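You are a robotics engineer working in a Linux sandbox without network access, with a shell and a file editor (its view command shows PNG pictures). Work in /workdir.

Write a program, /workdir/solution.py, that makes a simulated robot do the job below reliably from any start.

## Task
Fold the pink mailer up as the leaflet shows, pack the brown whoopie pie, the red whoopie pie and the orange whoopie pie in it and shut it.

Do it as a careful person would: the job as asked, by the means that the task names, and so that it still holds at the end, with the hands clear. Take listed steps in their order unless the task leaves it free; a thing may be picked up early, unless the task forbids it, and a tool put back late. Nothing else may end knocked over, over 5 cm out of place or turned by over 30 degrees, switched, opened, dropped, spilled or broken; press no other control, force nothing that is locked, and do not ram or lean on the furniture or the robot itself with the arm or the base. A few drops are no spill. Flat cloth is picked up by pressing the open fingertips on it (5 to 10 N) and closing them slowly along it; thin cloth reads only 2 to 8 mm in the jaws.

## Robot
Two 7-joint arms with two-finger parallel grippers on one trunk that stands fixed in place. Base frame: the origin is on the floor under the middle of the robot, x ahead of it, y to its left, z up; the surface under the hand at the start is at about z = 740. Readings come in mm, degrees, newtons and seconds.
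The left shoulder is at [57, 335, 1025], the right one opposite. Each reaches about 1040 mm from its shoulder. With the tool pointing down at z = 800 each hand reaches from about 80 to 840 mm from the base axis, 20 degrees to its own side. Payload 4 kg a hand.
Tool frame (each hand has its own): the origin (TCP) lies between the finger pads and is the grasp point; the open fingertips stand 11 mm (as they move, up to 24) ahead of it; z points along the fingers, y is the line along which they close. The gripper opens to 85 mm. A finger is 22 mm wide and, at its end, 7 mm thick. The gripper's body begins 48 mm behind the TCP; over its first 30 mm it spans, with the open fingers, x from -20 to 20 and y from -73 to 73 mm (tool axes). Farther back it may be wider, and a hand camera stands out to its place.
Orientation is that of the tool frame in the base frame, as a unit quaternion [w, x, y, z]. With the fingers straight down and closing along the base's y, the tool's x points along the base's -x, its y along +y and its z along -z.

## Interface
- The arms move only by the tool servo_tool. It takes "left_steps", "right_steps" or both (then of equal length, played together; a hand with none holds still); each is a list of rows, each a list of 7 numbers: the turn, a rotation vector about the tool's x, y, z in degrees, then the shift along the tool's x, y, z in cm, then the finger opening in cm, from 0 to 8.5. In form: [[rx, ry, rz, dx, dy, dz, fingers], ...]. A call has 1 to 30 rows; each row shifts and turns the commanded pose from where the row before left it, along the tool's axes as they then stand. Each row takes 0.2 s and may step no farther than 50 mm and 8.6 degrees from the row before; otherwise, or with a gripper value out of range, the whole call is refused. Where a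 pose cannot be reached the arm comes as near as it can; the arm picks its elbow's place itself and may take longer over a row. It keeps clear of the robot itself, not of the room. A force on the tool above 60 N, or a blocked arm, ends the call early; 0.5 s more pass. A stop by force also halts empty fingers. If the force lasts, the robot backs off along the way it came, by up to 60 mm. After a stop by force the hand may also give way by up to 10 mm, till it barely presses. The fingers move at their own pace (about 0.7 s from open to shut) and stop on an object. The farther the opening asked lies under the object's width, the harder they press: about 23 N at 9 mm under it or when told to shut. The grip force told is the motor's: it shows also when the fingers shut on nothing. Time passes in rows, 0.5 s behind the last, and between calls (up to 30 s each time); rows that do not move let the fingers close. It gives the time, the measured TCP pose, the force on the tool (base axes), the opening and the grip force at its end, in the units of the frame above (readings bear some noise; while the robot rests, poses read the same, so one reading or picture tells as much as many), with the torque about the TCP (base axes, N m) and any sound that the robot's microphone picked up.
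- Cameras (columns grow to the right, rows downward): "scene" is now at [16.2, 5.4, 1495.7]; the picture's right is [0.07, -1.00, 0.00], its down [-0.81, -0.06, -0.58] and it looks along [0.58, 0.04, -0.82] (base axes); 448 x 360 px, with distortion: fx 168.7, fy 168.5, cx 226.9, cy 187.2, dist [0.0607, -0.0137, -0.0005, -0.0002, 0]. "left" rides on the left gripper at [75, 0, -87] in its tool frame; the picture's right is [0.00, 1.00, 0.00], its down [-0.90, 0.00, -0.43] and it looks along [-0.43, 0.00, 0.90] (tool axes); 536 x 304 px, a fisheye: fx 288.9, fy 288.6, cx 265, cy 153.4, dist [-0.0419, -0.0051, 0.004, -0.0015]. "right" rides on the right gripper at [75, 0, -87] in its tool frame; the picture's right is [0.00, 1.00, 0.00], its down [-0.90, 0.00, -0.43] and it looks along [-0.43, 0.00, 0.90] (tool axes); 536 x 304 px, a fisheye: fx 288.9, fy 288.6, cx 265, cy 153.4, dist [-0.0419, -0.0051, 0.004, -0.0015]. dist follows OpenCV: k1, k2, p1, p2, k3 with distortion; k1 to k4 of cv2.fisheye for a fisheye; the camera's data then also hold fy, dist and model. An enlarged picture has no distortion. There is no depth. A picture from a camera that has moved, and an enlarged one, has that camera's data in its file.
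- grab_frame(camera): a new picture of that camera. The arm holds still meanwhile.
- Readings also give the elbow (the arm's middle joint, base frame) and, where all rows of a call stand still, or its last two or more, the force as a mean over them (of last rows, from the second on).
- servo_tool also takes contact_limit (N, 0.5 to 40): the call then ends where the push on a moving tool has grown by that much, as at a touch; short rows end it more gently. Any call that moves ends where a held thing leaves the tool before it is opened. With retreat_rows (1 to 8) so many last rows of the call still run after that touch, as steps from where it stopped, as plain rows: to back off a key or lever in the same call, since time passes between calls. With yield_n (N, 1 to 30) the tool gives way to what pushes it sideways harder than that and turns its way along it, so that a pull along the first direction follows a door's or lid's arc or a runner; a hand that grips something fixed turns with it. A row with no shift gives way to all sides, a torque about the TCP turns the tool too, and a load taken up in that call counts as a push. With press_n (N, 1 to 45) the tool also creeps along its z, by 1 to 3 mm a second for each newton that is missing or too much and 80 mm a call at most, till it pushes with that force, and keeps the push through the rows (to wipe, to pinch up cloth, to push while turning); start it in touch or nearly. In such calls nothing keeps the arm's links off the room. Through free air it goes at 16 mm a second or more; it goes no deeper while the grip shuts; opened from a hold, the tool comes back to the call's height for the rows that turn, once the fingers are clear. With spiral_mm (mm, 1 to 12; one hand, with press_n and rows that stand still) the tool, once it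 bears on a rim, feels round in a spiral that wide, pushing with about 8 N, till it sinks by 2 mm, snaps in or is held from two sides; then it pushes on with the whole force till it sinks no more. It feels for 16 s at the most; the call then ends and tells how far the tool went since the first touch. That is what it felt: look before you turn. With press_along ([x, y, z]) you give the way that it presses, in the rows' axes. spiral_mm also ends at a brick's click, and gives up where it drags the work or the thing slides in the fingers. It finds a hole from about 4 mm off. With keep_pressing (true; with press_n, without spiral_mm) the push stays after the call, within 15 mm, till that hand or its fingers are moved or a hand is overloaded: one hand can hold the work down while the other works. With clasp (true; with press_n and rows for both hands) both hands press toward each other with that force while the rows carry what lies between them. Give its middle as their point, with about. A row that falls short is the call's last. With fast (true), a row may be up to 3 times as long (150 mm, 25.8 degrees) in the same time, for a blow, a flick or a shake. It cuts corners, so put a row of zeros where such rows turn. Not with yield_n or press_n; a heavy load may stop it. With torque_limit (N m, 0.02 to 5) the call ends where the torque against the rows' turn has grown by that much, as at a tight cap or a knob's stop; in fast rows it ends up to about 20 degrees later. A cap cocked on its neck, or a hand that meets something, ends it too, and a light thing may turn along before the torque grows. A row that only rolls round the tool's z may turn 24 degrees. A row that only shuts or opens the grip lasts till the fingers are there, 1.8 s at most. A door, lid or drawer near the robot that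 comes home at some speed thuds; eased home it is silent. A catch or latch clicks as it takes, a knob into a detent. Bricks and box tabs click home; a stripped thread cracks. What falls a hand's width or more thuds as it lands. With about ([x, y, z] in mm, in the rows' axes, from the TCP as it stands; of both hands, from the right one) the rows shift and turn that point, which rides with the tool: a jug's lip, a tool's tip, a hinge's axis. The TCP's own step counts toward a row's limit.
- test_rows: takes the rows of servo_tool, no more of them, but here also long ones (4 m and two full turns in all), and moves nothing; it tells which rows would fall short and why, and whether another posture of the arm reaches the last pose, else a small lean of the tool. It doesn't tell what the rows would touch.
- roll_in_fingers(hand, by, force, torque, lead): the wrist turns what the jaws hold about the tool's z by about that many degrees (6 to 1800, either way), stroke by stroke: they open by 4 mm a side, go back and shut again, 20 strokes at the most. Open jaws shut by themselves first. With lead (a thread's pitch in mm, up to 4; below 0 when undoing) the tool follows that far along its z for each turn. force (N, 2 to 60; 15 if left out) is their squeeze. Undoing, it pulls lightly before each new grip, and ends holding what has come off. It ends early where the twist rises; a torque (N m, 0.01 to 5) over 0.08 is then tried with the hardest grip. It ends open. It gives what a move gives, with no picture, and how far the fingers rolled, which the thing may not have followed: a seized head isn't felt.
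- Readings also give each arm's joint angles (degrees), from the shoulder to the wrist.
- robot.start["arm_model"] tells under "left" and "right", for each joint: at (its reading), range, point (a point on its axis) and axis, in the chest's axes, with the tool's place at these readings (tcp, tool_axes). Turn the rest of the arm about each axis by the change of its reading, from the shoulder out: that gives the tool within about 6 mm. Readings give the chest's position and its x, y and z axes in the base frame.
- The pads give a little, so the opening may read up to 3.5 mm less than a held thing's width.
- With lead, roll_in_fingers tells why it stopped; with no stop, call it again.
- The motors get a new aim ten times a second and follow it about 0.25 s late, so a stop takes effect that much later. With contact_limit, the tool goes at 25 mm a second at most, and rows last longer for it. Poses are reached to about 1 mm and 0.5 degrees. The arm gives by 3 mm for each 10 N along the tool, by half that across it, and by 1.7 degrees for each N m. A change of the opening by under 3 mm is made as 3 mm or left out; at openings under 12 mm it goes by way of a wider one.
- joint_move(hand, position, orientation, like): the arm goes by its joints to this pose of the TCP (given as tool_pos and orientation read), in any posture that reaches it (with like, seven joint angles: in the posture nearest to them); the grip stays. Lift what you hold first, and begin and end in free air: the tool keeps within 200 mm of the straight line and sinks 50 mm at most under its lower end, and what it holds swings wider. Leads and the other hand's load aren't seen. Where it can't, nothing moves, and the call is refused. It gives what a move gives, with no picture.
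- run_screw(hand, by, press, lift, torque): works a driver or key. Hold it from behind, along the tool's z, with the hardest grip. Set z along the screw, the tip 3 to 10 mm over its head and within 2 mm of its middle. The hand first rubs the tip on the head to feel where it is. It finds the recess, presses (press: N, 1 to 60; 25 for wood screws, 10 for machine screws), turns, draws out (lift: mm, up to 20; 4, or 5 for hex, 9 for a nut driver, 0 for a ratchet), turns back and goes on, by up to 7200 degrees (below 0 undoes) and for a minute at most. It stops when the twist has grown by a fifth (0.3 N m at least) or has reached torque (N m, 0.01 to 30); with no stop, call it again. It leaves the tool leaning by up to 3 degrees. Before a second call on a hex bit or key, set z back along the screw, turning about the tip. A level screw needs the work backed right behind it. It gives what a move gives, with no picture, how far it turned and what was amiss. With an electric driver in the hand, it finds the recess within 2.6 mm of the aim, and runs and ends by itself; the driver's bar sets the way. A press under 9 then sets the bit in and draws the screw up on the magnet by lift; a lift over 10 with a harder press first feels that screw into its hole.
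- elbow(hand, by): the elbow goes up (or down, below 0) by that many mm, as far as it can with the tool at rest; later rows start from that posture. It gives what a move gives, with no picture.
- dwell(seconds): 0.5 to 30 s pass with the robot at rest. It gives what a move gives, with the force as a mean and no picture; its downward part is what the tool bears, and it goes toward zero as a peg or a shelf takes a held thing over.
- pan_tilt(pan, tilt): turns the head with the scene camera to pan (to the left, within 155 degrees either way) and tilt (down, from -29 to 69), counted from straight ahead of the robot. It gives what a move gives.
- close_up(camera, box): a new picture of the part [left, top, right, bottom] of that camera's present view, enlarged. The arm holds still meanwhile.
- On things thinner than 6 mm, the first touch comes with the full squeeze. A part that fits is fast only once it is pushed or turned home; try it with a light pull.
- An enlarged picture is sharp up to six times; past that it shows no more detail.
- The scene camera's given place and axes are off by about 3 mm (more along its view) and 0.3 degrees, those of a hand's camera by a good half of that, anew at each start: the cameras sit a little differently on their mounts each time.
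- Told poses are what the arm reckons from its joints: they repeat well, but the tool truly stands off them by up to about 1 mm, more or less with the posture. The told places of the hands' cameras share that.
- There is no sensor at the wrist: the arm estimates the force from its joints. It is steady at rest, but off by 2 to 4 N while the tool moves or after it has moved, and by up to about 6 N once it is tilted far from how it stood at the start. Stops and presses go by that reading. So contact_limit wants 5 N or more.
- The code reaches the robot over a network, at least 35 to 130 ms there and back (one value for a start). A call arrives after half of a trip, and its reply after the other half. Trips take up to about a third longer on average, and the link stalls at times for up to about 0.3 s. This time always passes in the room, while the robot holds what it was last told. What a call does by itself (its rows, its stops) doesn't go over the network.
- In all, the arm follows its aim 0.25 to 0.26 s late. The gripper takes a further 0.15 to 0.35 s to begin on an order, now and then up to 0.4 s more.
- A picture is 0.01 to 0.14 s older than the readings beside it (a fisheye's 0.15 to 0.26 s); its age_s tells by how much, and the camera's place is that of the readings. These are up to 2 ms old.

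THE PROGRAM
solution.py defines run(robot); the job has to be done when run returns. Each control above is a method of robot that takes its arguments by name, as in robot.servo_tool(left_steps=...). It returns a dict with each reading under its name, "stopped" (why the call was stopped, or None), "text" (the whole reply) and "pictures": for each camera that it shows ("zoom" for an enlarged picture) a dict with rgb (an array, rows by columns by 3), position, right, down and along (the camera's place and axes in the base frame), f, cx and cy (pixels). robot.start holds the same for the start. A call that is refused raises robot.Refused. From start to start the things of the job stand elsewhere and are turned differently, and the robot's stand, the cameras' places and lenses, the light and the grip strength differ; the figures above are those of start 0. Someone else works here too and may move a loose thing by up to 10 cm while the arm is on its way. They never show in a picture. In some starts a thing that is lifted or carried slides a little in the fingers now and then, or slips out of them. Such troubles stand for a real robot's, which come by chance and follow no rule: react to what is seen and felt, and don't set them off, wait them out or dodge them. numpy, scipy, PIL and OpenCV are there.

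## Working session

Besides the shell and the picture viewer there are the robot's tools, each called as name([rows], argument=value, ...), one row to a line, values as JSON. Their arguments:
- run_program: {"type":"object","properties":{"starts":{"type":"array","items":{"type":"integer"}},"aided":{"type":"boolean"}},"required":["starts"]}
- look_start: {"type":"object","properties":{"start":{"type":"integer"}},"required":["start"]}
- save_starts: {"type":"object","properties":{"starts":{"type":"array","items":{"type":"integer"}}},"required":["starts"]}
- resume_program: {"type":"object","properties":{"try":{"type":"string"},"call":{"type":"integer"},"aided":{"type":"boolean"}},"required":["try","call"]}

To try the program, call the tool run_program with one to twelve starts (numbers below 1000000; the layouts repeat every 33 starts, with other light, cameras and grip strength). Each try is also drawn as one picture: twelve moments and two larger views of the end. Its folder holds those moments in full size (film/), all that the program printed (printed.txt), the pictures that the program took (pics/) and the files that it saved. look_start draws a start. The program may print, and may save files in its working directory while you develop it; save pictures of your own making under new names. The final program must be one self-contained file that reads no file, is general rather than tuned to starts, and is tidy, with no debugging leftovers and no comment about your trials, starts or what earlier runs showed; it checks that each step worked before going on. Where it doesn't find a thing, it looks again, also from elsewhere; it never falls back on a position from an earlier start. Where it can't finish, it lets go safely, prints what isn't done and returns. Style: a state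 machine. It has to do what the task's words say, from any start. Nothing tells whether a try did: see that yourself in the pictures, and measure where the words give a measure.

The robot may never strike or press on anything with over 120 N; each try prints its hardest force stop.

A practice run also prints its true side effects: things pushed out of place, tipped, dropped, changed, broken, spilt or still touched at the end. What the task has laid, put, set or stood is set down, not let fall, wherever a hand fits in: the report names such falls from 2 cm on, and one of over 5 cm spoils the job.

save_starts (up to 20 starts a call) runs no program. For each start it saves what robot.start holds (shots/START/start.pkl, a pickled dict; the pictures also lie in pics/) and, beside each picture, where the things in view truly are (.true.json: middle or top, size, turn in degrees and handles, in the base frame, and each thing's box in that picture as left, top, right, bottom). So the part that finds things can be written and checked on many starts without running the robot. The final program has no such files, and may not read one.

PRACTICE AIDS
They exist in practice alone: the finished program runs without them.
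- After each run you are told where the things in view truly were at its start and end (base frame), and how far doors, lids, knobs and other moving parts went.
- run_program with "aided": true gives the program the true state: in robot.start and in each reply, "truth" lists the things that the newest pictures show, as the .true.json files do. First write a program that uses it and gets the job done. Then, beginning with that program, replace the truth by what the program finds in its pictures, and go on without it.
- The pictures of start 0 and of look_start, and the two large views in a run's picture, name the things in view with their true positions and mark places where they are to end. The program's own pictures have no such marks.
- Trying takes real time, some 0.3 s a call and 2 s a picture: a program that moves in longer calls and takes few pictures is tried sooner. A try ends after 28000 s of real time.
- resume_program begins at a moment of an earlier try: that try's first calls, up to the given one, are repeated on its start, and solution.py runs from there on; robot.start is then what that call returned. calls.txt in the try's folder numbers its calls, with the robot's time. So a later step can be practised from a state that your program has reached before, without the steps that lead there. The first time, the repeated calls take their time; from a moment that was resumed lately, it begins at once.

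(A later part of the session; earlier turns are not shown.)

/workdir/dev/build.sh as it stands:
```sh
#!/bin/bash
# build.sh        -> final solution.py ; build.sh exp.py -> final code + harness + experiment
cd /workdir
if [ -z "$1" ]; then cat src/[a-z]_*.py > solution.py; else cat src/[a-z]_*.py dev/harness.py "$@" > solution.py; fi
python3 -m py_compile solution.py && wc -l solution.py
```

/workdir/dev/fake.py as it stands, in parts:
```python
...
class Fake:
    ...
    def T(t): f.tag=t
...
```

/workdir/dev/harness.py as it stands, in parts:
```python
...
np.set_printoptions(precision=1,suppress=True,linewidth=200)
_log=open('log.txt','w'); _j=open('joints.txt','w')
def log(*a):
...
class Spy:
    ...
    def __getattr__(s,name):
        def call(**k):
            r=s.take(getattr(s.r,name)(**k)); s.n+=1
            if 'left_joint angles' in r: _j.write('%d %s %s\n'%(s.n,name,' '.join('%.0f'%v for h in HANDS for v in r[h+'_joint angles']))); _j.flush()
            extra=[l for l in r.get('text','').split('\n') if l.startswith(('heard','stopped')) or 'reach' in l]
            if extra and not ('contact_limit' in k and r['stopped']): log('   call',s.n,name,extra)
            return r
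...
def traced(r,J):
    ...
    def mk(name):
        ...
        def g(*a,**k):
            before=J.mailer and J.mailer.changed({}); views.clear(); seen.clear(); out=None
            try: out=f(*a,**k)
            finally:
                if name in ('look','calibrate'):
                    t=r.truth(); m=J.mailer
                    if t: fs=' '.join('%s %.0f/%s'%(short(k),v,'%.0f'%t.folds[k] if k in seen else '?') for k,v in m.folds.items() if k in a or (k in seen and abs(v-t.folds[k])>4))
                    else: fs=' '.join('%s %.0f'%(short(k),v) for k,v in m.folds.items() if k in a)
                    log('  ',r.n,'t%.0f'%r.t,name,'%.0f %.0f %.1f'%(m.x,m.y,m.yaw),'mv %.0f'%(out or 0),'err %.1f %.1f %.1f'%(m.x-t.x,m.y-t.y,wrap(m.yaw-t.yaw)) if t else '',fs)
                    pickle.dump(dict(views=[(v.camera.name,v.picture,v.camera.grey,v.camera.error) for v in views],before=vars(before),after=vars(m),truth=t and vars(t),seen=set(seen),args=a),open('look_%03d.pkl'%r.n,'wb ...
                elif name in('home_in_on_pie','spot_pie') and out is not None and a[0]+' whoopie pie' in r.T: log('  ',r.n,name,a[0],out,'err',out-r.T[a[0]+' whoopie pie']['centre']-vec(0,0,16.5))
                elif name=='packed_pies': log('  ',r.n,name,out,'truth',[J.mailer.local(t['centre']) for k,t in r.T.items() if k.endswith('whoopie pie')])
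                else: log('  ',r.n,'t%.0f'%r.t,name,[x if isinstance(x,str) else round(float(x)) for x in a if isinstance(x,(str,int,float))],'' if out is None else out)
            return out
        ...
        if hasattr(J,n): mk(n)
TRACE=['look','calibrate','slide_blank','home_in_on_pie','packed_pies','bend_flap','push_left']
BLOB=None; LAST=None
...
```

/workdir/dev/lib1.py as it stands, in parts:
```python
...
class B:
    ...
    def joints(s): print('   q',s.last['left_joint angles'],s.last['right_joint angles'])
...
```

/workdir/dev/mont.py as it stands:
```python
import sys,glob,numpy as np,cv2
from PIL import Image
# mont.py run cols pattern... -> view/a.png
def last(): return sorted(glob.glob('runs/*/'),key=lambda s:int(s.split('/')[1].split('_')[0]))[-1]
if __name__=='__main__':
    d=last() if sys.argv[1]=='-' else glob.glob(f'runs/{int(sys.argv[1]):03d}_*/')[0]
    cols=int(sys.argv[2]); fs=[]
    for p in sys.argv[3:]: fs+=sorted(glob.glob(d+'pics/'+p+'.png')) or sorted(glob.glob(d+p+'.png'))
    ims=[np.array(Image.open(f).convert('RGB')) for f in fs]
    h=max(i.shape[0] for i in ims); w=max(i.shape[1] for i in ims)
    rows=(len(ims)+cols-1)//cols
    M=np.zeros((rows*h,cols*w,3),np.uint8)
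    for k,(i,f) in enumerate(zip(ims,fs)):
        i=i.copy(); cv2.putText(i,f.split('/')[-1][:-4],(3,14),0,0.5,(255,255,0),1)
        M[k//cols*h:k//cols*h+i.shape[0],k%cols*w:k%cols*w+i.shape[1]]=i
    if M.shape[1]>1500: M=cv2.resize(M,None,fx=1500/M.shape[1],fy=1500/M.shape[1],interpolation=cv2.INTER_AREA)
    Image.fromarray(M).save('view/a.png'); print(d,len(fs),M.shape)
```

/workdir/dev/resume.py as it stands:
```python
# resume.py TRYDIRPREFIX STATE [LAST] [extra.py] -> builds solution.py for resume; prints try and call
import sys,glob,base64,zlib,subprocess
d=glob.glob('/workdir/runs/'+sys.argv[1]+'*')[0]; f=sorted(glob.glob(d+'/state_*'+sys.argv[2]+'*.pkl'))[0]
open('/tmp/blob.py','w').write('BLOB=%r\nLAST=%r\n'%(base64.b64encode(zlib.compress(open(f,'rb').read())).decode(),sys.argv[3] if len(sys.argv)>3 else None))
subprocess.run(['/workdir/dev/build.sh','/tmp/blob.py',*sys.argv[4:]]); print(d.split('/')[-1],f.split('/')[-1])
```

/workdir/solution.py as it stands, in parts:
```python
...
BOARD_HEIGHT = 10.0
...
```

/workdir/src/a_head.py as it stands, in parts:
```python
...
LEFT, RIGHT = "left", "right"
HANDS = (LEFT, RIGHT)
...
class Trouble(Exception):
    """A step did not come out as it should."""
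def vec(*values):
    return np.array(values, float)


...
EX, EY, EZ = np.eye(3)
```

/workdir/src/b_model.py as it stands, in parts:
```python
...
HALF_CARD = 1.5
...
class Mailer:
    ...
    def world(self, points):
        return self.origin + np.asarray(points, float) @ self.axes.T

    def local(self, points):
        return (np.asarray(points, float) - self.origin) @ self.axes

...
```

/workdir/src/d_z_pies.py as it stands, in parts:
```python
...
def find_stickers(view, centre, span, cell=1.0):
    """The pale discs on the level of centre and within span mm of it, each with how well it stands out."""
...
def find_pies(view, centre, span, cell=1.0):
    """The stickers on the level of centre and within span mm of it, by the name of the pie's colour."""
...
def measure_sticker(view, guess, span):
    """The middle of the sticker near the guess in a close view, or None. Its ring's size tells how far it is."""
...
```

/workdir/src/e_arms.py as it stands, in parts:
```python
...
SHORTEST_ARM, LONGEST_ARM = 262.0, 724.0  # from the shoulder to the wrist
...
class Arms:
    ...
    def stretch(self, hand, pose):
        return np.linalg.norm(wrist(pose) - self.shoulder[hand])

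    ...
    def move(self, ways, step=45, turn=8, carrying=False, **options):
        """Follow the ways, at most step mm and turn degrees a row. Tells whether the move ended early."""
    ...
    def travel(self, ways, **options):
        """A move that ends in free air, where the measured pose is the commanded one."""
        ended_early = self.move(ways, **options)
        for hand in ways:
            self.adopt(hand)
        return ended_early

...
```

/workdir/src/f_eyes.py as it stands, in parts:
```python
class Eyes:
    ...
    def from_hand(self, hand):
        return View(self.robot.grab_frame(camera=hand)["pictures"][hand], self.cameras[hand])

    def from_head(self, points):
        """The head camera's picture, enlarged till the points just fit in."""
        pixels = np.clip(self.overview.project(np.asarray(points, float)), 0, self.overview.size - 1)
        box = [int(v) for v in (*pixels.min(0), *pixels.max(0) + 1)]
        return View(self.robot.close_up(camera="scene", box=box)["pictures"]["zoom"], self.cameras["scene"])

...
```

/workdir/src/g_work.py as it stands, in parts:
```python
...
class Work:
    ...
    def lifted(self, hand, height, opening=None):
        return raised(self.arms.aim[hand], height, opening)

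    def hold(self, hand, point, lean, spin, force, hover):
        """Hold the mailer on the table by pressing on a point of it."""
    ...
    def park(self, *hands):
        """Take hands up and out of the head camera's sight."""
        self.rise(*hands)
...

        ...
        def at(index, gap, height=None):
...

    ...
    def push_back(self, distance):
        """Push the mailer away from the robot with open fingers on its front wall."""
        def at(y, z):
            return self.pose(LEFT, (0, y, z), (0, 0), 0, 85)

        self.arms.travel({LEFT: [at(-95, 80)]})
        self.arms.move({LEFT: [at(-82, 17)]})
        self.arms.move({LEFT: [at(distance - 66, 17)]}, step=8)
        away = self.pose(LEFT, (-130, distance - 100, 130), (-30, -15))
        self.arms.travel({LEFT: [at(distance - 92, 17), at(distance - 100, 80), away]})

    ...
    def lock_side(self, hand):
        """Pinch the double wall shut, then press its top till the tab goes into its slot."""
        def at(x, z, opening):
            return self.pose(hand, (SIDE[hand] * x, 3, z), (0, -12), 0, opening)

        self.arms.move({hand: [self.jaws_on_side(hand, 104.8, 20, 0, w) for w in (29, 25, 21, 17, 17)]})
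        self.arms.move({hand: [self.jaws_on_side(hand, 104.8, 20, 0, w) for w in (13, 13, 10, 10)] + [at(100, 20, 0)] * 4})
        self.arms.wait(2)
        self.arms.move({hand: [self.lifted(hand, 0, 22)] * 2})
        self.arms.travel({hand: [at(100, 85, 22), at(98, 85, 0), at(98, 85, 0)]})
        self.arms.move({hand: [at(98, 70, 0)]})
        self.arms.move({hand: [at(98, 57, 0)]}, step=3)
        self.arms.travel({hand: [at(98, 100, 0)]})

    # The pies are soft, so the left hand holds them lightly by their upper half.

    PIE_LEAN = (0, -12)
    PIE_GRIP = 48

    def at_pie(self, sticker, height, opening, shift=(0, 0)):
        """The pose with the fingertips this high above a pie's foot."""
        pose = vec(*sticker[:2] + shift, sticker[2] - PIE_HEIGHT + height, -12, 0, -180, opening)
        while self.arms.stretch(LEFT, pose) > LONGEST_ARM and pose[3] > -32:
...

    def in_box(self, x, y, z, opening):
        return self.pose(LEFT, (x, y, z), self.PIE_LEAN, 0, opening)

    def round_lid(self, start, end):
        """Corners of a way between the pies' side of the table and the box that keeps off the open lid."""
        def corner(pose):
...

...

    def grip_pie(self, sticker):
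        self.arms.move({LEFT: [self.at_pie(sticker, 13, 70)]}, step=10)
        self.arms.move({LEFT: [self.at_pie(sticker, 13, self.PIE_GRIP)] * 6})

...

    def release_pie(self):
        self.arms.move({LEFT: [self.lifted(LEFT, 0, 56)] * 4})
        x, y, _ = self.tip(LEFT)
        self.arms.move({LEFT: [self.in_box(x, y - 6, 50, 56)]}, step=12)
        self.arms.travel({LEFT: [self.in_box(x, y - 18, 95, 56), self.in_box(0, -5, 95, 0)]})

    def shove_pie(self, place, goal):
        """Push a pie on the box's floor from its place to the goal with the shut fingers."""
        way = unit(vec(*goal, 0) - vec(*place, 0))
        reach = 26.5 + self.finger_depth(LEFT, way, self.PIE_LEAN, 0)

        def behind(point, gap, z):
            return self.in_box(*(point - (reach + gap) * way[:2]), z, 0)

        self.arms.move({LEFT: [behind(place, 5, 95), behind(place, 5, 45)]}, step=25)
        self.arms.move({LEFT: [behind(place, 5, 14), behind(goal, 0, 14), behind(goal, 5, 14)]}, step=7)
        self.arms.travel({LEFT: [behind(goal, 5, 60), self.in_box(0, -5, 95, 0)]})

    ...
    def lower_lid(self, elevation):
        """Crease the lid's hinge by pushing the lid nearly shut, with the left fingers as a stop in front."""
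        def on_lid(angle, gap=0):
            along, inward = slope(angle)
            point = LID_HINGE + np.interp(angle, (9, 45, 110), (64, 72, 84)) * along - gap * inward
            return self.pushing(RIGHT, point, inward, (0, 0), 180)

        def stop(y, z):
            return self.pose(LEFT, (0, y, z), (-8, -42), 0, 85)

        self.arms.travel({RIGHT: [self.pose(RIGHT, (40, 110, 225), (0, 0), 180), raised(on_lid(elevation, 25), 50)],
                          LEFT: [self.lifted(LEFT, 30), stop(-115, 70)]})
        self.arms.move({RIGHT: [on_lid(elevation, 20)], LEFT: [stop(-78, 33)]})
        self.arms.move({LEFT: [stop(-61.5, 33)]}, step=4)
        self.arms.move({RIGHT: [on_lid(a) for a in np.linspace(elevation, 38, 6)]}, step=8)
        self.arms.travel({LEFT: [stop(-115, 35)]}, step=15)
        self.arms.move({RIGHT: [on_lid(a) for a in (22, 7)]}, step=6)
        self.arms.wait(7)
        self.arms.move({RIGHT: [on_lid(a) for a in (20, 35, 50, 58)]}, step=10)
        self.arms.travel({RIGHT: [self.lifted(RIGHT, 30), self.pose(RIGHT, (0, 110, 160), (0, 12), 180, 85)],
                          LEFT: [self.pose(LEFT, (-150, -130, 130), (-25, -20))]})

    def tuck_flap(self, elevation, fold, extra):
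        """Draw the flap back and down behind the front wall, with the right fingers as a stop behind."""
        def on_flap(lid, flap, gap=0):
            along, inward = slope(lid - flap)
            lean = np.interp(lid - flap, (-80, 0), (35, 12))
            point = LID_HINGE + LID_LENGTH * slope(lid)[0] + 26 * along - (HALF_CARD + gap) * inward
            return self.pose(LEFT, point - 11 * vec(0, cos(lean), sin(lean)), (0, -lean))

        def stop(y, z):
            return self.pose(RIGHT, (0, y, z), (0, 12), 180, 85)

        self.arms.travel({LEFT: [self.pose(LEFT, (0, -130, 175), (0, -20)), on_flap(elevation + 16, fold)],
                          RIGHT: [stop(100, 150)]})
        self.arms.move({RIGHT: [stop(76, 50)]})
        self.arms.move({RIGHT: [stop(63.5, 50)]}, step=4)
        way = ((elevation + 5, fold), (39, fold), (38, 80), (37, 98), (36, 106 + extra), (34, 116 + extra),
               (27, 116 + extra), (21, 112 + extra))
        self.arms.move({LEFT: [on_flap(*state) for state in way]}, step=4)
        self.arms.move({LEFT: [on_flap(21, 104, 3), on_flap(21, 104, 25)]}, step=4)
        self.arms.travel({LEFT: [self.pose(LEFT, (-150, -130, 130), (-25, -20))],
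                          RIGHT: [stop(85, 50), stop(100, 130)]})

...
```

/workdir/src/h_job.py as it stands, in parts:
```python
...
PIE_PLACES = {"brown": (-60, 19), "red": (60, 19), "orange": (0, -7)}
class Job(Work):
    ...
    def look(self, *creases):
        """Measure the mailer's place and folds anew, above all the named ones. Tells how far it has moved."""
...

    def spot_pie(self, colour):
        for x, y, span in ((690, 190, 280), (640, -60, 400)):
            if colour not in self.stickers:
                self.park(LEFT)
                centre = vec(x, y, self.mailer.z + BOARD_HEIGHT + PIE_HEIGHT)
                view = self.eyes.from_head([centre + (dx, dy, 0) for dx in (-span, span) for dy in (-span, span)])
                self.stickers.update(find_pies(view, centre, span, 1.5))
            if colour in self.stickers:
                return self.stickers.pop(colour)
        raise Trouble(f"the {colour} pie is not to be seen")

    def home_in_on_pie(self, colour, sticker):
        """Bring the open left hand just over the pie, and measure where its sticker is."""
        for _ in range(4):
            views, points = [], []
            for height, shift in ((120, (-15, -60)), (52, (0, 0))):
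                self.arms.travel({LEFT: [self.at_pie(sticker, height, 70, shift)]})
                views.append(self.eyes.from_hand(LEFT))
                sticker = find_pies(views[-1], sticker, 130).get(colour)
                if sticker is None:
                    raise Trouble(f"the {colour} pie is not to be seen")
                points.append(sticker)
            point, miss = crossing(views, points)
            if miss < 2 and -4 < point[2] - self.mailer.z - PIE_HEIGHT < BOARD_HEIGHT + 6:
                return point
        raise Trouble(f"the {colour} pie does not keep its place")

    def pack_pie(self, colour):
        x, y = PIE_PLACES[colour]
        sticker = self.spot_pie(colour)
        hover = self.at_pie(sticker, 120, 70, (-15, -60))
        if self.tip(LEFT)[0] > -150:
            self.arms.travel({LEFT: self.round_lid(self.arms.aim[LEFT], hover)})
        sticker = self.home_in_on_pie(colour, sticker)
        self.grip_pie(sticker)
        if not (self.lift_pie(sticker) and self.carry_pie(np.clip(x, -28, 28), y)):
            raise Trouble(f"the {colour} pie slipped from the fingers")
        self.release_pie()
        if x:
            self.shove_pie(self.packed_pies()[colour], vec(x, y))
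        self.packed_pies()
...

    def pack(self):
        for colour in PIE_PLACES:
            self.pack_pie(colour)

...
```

```bash
cd /workdir && cat > dev/ed.py <<'E'
def sub(f,a,b):
    f='/workdir/'+f; s=open(f).read(); assert s.count(a)==1,(f,a[:80],s.count(a)); open(f,'w').write(s.replace(a,b))
def between(f,a,b,new):
    f='/workdir/'+f; s=open(f).read(); i=s.index(a); j=s.index(b,i) if b else len(s); open(f,'w').write(s[:i]+new+s[j:])
E
python3 - <<'E'
import sys; sys.path.insert(0,'/workdir/dev')
from ed import *
between('src/g_work.py','    # The pies are soft','    def in_box','''    # The pies are soft, so the left hand holds them lightly.

    PIE_LEAN = (0, -12)
    PIE_GRIP = 47.5
    GRIP_HEIGHT = 8  # of the fingertips above the pie's foot

    def at_pie(self, sticker, height, opening):
        """The pose with the fingertips this high above a pie's foot."""
        pose = vec(*sticker[:2], sticker[2] - STICKER_HEIGHT + height, -12, 0, -180, opening)
        while self.arms.stretch(LEFT, pose) > LONGEST_ARM and pose[3] > -32:
            pose[3] -= 1
        return pose

''')
between('src/g_work.py','    def grip_pie','    def release_pie','''    def pick_up_pie(self, sticker):
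        self.arms.move({LEFT: [self.at_pie(sticker, self.GRIP_HEIGHT, self.PIE_GRIP)] * 6})
        self.arms.move({LEFT: [self.at_pie(sticker, self.GRIP_HEIGHT + 12, self.PIE_GRIP)]}, step=6)

    def carry_pie(self, x, y):
        """Take the pie over the wall, to just above the others."""
        start, end = self.lifted(LEFT, 64 - self.tip(LEFT)[2]), self.in_box(x, y - 15, 82, self.PIE_GRIP)
        way = [start, *self.round_lid(start, self.in_box(0, -5, 82, self.PIE_GRIP)), end]
        self.arms.move({LEFT: way + [self.in_box(x, y, 52, self.PIE_GRIP)]}, step=25)

    def lower_pie(self, x, y, grip_height):
        self.arms.move({LEFT: [self.in_box(x, y, 2 * HALF_CARD + grip_height, self.PIE_GRIP)]}, step=7)

''')
sub('src/g_work.py','reach = 26.5 +','reach = PIE_RADIUS +')
sub('src/g_work.py','''self.arms.move({hand: [at(98, 57, 0)]}, step=3)''','''self.arms.move({hand: [at(98, 55, 0)]}, step=3)''')
between('src/h_job.py','    def spot_pie','    def pack(self)','''    def spot_pie(self, colour):
        for x, y, span in ((690, 190, 280), (640, -60, 400)):
            if colour not in self.stickers:
                self.park(LEFT)
                centre = vec(x, y, self.mailer.z + BOARD_HEIGHT + STICKER_HEIGHT)
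                view = self.eyes.from_head([centre + (dx, dy, 0) for dx in (-span, span) for dy in (-span, span)])
                self.stickers.update(find_pies(view, centre, span, 1.5))
            if colour in self.stickers:
                return self.stickers.pop(colour)
        raise Trouble(f"the {colour} pie is not to be seen")

    def home_in_on_pie(self, colour, sticker):
        """Bring the open left fingers down round the pie. Returns the place of its sticker."""
        for _ in range(4):
            self.arms.travel({LEFT: [self.lifted(LEFT, max(0, 60 - self.tip(LEFT)[2])), self.at_pie(sticker, 120, 70)]})
            sticker = find_pies(self.eyes.from_hand(LEFT), sticker, 140).get(colour)
            if sticker is None:
                raise Trouble(f"the {colour} pie is not to be seen")
            for height, slack in ((50, 10), (self.GRIP_HEIGHT, 4)):
                self.arms.travel({LEFT: [self.at_pie(sticker, height, 70)]}, step=12)
                measured = measure_sticker(self.eyes.from_hand(LEFT), sticker, slack)
                if measured is None:
                    break
                sticker = measured
            else:
                return sticker
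        raise Trouble(f"the {colour} pie does not keep its place")

    def grip_height(self):
        """How high the left fingertips stand above the foot of the pie that they hold."""
        tip = self.arms.tip(LEFT)
        sticker = measure_sticker(self.eyes.from_hand(LEFT), tip + (STICKER_HEIGHT - self.GRIP_HEIGHT) * EZ, 10)
        height = np.inf if sticker is None else tip[2] - sticker[2] + STICKER_HEIGHT
        if height > 17:
            raise Trouble("no pie is in the fingers")
        return height

    def pack_pie(self, colour):
        goal = vec(*PIE_PLACES[colour])
        place = np.clip(goal, -28, 28)
        sticker = self.spot_pie(colour)
        if self.tip(LEFT)[0] > -150:
            self.arms.travel({LEFT: self.round_lid(self.arms.aim[LEFT], self.at_pie(sticker, 120, 70))})
        self.pick_up_pie(self.home_in_on_pie(colour, sticker))
        self.grip_height()
        self.carry_pie(*place)
        self.lower_pie(*place, self.grip_height())
        self.release_pie()
        if goal[0]:
            self.shove_pie(min(self.packed_pies(), key=lambda pie: np.linalg.norm(pie - place)), goal)
        self.packed_pies()
        self.look()

    def packed_pies(self):
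        """Where pies lie in the box, as the left hand sees them from above it."""
        view = self.eyes.from_hand(LEFT)
        stickers = find_stickers(view, self.mailer.world((0, 0, 2 * HALF_CARD + STICKER_HEIGHT)), 100)
        places = [self.mailer.local(sticker)[:2] for sticker, _ in stickers]
        return [place for place in places if (np.abs(place) < (80, 36)).all()]

''')
sub('dev/harness.py',"'packed_pies','bend_flap'","'packed_pies','grip_height','bend_flap'")
sub('dev/harness.py',"vec(0,0,16.5)","vec(0,0,19.5)")
sub('dev/harness.py',"[J.mailer.local(t['centre']) for k,t in r.T.items() if k.endswith('whoopie pie')]","[J.mailer.local(t['centre'])[:2] for k,t in r.T.items() if k.endswith('whoopie pie') and abs(J.mailer.local(t['centre'])[0])<120]")
sub('dev/harness.py',"'' if out is None else out)","'' if out is None else np.round(out,1),'grip %.1f'%J.arms.reading['left_grip_force'] if name=='grip_height' else '')")
E
python3 dev/resume.py 059_start0 pack
```

```text
1679 solution.py
059_start0 state_260_pack.pkl
```

resume_program(try="059_start0", call=260, aided=true)

```text
start 0: the program ran to its end; ended at 726 s after 139 calls; force stops 0; side effects: none; picture: runs/061_start0/film.png
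truly, at the start (base frame, mm): pink mailer middle [477.0, -134.0, 741.0], turned -120.0 degrees; brown whoopie pie middle [563.0, 235.0, 766.0], turned -23.0 degrees; pink mailer inside top [480.0, -136.0, 743.0], turned -120.0 degrees; red whoopie pie middle [646.0, 220.0, 766.0], turned -10.0 degrees; orange whoopie pie middle [729.0, 206.0, 766.0], turned 4.0 degrees; berry cream round middle [630.0, 334.0, 750.0], turned 74.0 degrees; serving board middle [646.0, 220.0, 745.0], turned -10.0 degrees; pink mailer right outer wall middle [411.0, -249.0, 741.0], turned to -0.0 degrees (shut 90.0, open 0.0); pink mailer right front ear middle [347.0, -201.0, 741.0], turned to -0.0 degrees (shut 90.0, open 0.0); pink mailer right wall top middle [395.0, -277.0, 741.0], turned to -0.0 degrees (shut 90.0, open 0.0); pink mailer front wall middle [407.0, -94.0, 741.0], turned to 0.0 degrees (shut 90.0, open 0.0); vanilla cream round middle [710.0, 311.0, 750.0], turned 74.0 degrees; pink mailer right back ear middle [485.0, -280.0, 741.0], turned to 0.0 degrees (shut 90.0, open 0.0); vanilla cream round middle [654.0, 414.0, 750.0], turned 74.0 degrees; pink mailer right inner wall middle [379.0, -305.0, 741.0], turned to -0.0 degrees (shut 90.0, open 0.0); pink mailer back wall middle [547.0, -174.0, 741.0], turned to -0.0 degrees (shut 90.0, open 0.0)
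truly, at the end (base frame, mm): pink mailer middle [504.0, -177.0, 741.0], turned -96.0 degrees; brown whoopie pie middle [532.0, -121.0, 759.0], turned -31.0 degrees; red whoopie pie middle [519.0, -237.0, 759.0], turned -17.0 degrees; orange whoopie pie middle [500.0, -177.0, 759.0], turned 0.0 degrees; pink mailer back wall middle [555.0, -182.0, 771.0], turned to 90.6 degrees (shut 90.0, open 0.0); pink mailer tuck flap middle [459.0, -173.0, 807.0], turned to 103.4 degrees (shut 90.0, open 0.0); pink mailer front wall middle [453.0, -172.0, 770.0], turned to 90.0 degrees (shut 90.0, open 0.0); pink mailer lid middle [508.0, -178.0, 816.0], turned to 69.8 degrees (shut 90.0, open 0.0); pink mailer left lid wing middle [510.0, -86.0, 797.0], turned to 93.0 degrees (shut 90.0, open 0.0); pink mailer right lid wing middle [492.0, -268.0, 797.0], turned to 92.2 degrees (shut 90.0, open 0.0); pink mailer left wall top middle [515.0, -78.0, 800.0], turned to 84.8 degrees (shut 90.0, open 0.0); pink mailer left inner wall middle [514.0, -81.0, 772.0], turned to 94.5 degrees (shut 90.0, open 0.0); pink mailer right wall top middle [494.0, -277.0, 800.0], turned to 88.4 degrees (shut 90.0, open 0.0); pink mailer right inner wall middle [495.0, -273.0, 772.0], turned to 90.9 degrees (shut 90.0, open 0.0); pink mailer left outer wall middle [515.0, -74.0, 771.0], turned to 89.5 degrees (shut 90.0, open 0.0); pink mailer left front ear middle [486.0, -75.0, 769.0], turned to 89.4 degrees (shut 90.0, open 0.0)
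truly, parts that move: pink mailer right outer wall turns from 90 (shut) to 0 (open) degrees: -0 at the start, -0 to 89.5 on the way, 89.5 at the end; pink mailer right front ear turns from 90 (shut) to 0 (open) degrees: -0 at the start, -0 to 89.5 on the way, 89.4 at the end; pink mailer right wall top turns from 90 (shut) to 0 (open) degrees: -0 at the start, -0 to 89 on the way, 88.4 at the end; pink mailer front wall turns from 90 (shut) to 0 (open) degrees: 0 at the start, 0 to 91.3 on the way, 90 at the end; pink mailer right back ear turns from 90 (shut) to 0 (open) degrees: 0 at the start, 0 to 89.5 on the way, 89.4 at the end; pink mailer right inner wall turns from 90 (shut) to 0 (open) degrees: -0 at the start, -0 to 90.9 on the way, 90.9 at the end; pink mailer back wall turns from 90 (shut) to 0 (open) degrees: -0 at the start, -0 to 91.3 on the way, 90.6 at the end; pink mailer right lid wing turns from 90 (shut) to 0 (open) degrees: 1 at the start, 1 to 155.4 on the way, 92.2 at the end
```

```bash
cd /workdir && cat runs/061_start0/log.txt
```

```text
260 t494 == pack
   269 home_in_on_pie brown [562.8 237.  785.1] err [-0.2  2.  -0.4]
   272 t508 grip_height [] 12.3 grip 1.8
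   274 t513 grip_height [] 12.4 grip 2.2
   279 packed_pies [array([-30.9,  19.6])] truth [array([-29.2,  19.5])]
   283 packed_pies [array([-59.9,  18.3])] truth [array([-59.3,  20.2])]
   286 t524 look 510 -175 -92.5 mv 0 err 1.2 -0.2 -0.2 Li 90/94
   293 home_in_on_pie red [645.8 222.2 785.2] err [-0.2  2.2 -0.3]
   296 t536 grip_height [] 11.9 grip 2.3
   298 t541 grip_height [] 11.7 grip 1.8
   303 packed_pies [array([25.2, 18.1]), array([-59.1,  23.4])] truth [array([-59.1,  20.2]), array([27.1, 18. ])]
   307 packed_pies [array([54.2, 18.4]), array([-60. ,  20.4])] truth [array([-58.1,  20.3]), array([57.1, 18.3])]
   310 t553 look 510 -175 -92.5 mv 0 err 0.9 -0.4 -0.2 Li 90/94
   317 home_in_on_pie orange [728.2 207.7 784.9] err [-0.8  1.7 -0.6]
   320 t564 grip_height [] 11.8 grip 1.9
   322 t570 grip_height [] 11.5 grip 1.8
   327 packed_pies [array([55.2, 18.4]), array([-3.7, -7.2]), array([-60. ,  20.4])] truth [array([-58.4,  20.6]), array([56.8, 18.6]), array([-0.1, -5.9])]
   330 t576 look 510 -175 -92.5 mv 0 err 1.2 -0.3 -0.3 Li 90/94
330 t576 == fold_wings
   339 t589 look 510 -175 -92.7 mv 1 err 1.0 -0.2 -0.4 lid -22/-21 Li 90/94
   350 t614 look 510 -176 -92.6 mv 1 err 1.3 -0.6 -0.1 lid -23/-22 Li 90/94 Lw 91/93
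   359 t624 look 505 -176 -93.3 mv 7 err 1.0 -0.1 0.1 lid -22/-21 Li 90/94
   370 t650 look 505 -176 -92.6 mv 2 err 1.4 -0.2 -0.3 lid -22/-22 Li 90/94 Rw 92/92
370 t650 == crease_flap
   378 t672 bend_flap [111, 0, 118] 3.1 
   381 t672 look 505 -176 -92.4 mv 0 err 1.3 -0.2 -0.1 lid -21/-21 flap 62/67 Li 90/94
381 t672 == crease_lid
   394 t712 look 505 -177 -95.6 mv 9 err 1.1 0.4 -0.4 lid 48/49 flap 66/67 Li 90/94
394 t712 == tuck_in
   call 399 servo_tool ["left hand out of reach, approached as far as the arm can: row 7 (row 7: the arm would meet the robot's body; short by 4.0 mm and 0.0 degrees)"]
Traceback (most recent call last):
  File "solution.py", line 1675, in run
    try: getattr(J,name)()
         ~~~~~~~~~~~~~~~^^
  File "solution.py", line 1576, in tuck_in
    self.tuck_flap(self.elevation(), self.mailer.folds["flap"], 0)
    ~~~~~~~~~~~~~~^^^^^^^^^^^^^^^^^^^^^^^^^^^^^^^^^^^^^^^^^^^^^^^^
  File "solution.py", line 1316, in tuck_flap
    self.arms.move({LEFT: [on_flap(21, 104, 3), on_flap(21, 104, 25)]}, step=4)
    ~~~~~~~~~~~~~~^^^^^^^^^^^^^^^^^^^^^^^^^^^^^^^^^^^^^^^^^^^^^^^^^^^^^^^^^^^^^
  File "solution.py", line 767, in move
    raise Trouble("a pose is out of reach")
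<run_path>.Trouble: a pose is out of reach
```

```bash
cd /workdir && awk 'NR%5==0 || NR>88' runs/061_start0/joints.txt | cut -d' ' -f1,3- ; python3 dev/mont.py - 3 'film/*1[0-2]*' 2>&1 | tail -1; ls runs/061_start0/film
```

```text
268 8 41 -5 106 17 21 153 -88 16 -86 108 17 72 87
276 48 58 -4 64 15 50 124 -88 16 -86 108 17 72 87
282 52 53 -3 59 14 61 123 -88 16 -86 108 17 72 87
294 8 48 -6 88 12 33 159 -88 16 -86 108 17 72 87
301 53 61 -1 52 12 60 124 -88 16 -86 108 17 72 87
311 8 50 -7 61 8 58 164 -88 16 -86 108 17 72 87
319 9 56 -5 67 9 46 163 -88 16 -86 108 17 72 87
326 53 53 0 59 10 61 125 -88 16 -86 108 17 72 87
335 -8 43 -23 100 -45 43 118 -63 72 -65 114 16 33 92
343 4 66 -24 69 -49 59 97 -63 72 -65 114 16 33 92
351 -9 60 -22 76 -46 68 102 -64 69 -67 114 15 35 90
356 -8 65 -52 107 -65 6 143 -67 66 -67 88 15 66 95
364 -8 66 -52 107 -65 5 143 -48 79 -63 75 3 69 81
372 -8 66 -52 107 -64 5 143 -11 45 -47 77 34 71 50
377 -8 66 -52 107 -64 5 143 5 28 -27 131 125 40 -55
385 88 56 31 100 62 14 49 0 47 -30 71 23 68 -33
390 93 54 28 103 67 18 40 -1 37 -31 90 21 59 -38
397 78 50 45 69 154 -61 -32 0 56 -28 72 19 69 -34
398 95 56 50 91 160 -27 -47 0 56 -28 71 19 69 -34
399 94 53 44 93 174 -26 -60 0 56 -28 72 19 69 -34
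runs/061_start0/ 2 (312, 1500, 3)
00_494s.png
01_520s.png
02_520s.png
03_549s.png
04_583s.png
05_614s.png
06_614s.png
07_648s.png
08_687s.png
09_726s.png
10_726s.png
11_726s.png
```

View /workdir/runs/061_start0/film.png

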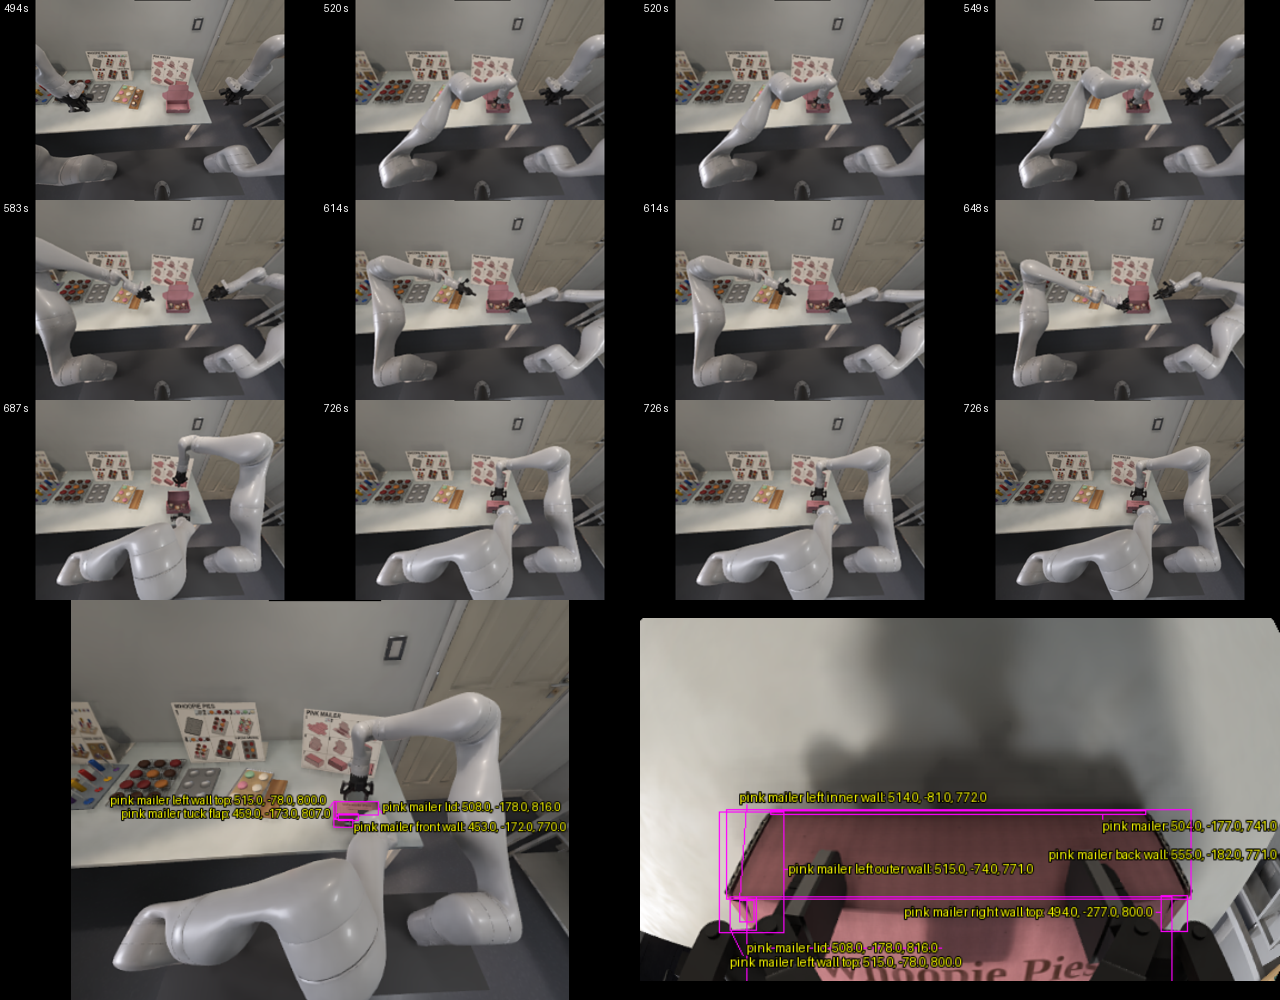

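```bash
cd /workdir && python3 - <<'E'
import sys; sys.path.insert(0,'/workdir/dev')
from ed import *
sub('dev/harness.py',"""            extra=[l for""","""            if 'left_joint angles' in r: pickle.dump((s.n,name,k,{h:(r[h+'_joint angles'],r[h+'_tool_pos'],r[h+'_orientation'],r[h+'_contact_force'],r[h+'_width']) for h in HANDS},r['stopped'],r['text'][:300]),_c); _c.flush()
            extra=[l for""")
sub('dev/harness.py',"_j=open('joints.txt','w')","_j=open('joints.txt','w'); _c=open('calls.pkl','wb')")
sub('src/g_work.py','''        away = self.pose(LEFT, (-130, distance - 100, 130), (-30, -15))''','''        away = self.pose(LEFT, (-130, distance - 100, 130))''')
sub('src/g_work.py','''                          LEFT: [self.pose(LEFT, (-150, -130, 130), (-25, -20))]})''','''                          LEFT: [self.pose(LEFT, (0, -130, 90), (0, -10)), self.pose(LEFT, (-150, -130, 130))]})''')
sub('src/g_work.py','''        self.arms.travel({LEFT: [self.pose(LEFT, (-150, -130, 130), (-25, -20))],
                          RIGHT: [stop(85''','''        self.arms.travel({LEFT: [self.pose(LEFT, (0, -120, 120), (0, -10)), self.pose(LEFT, (-150, -130, 130))],
                          RIGHT: [stop(85''')
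E
dev/build.sh dev/none.py
```

```text
1679 solution.py
```

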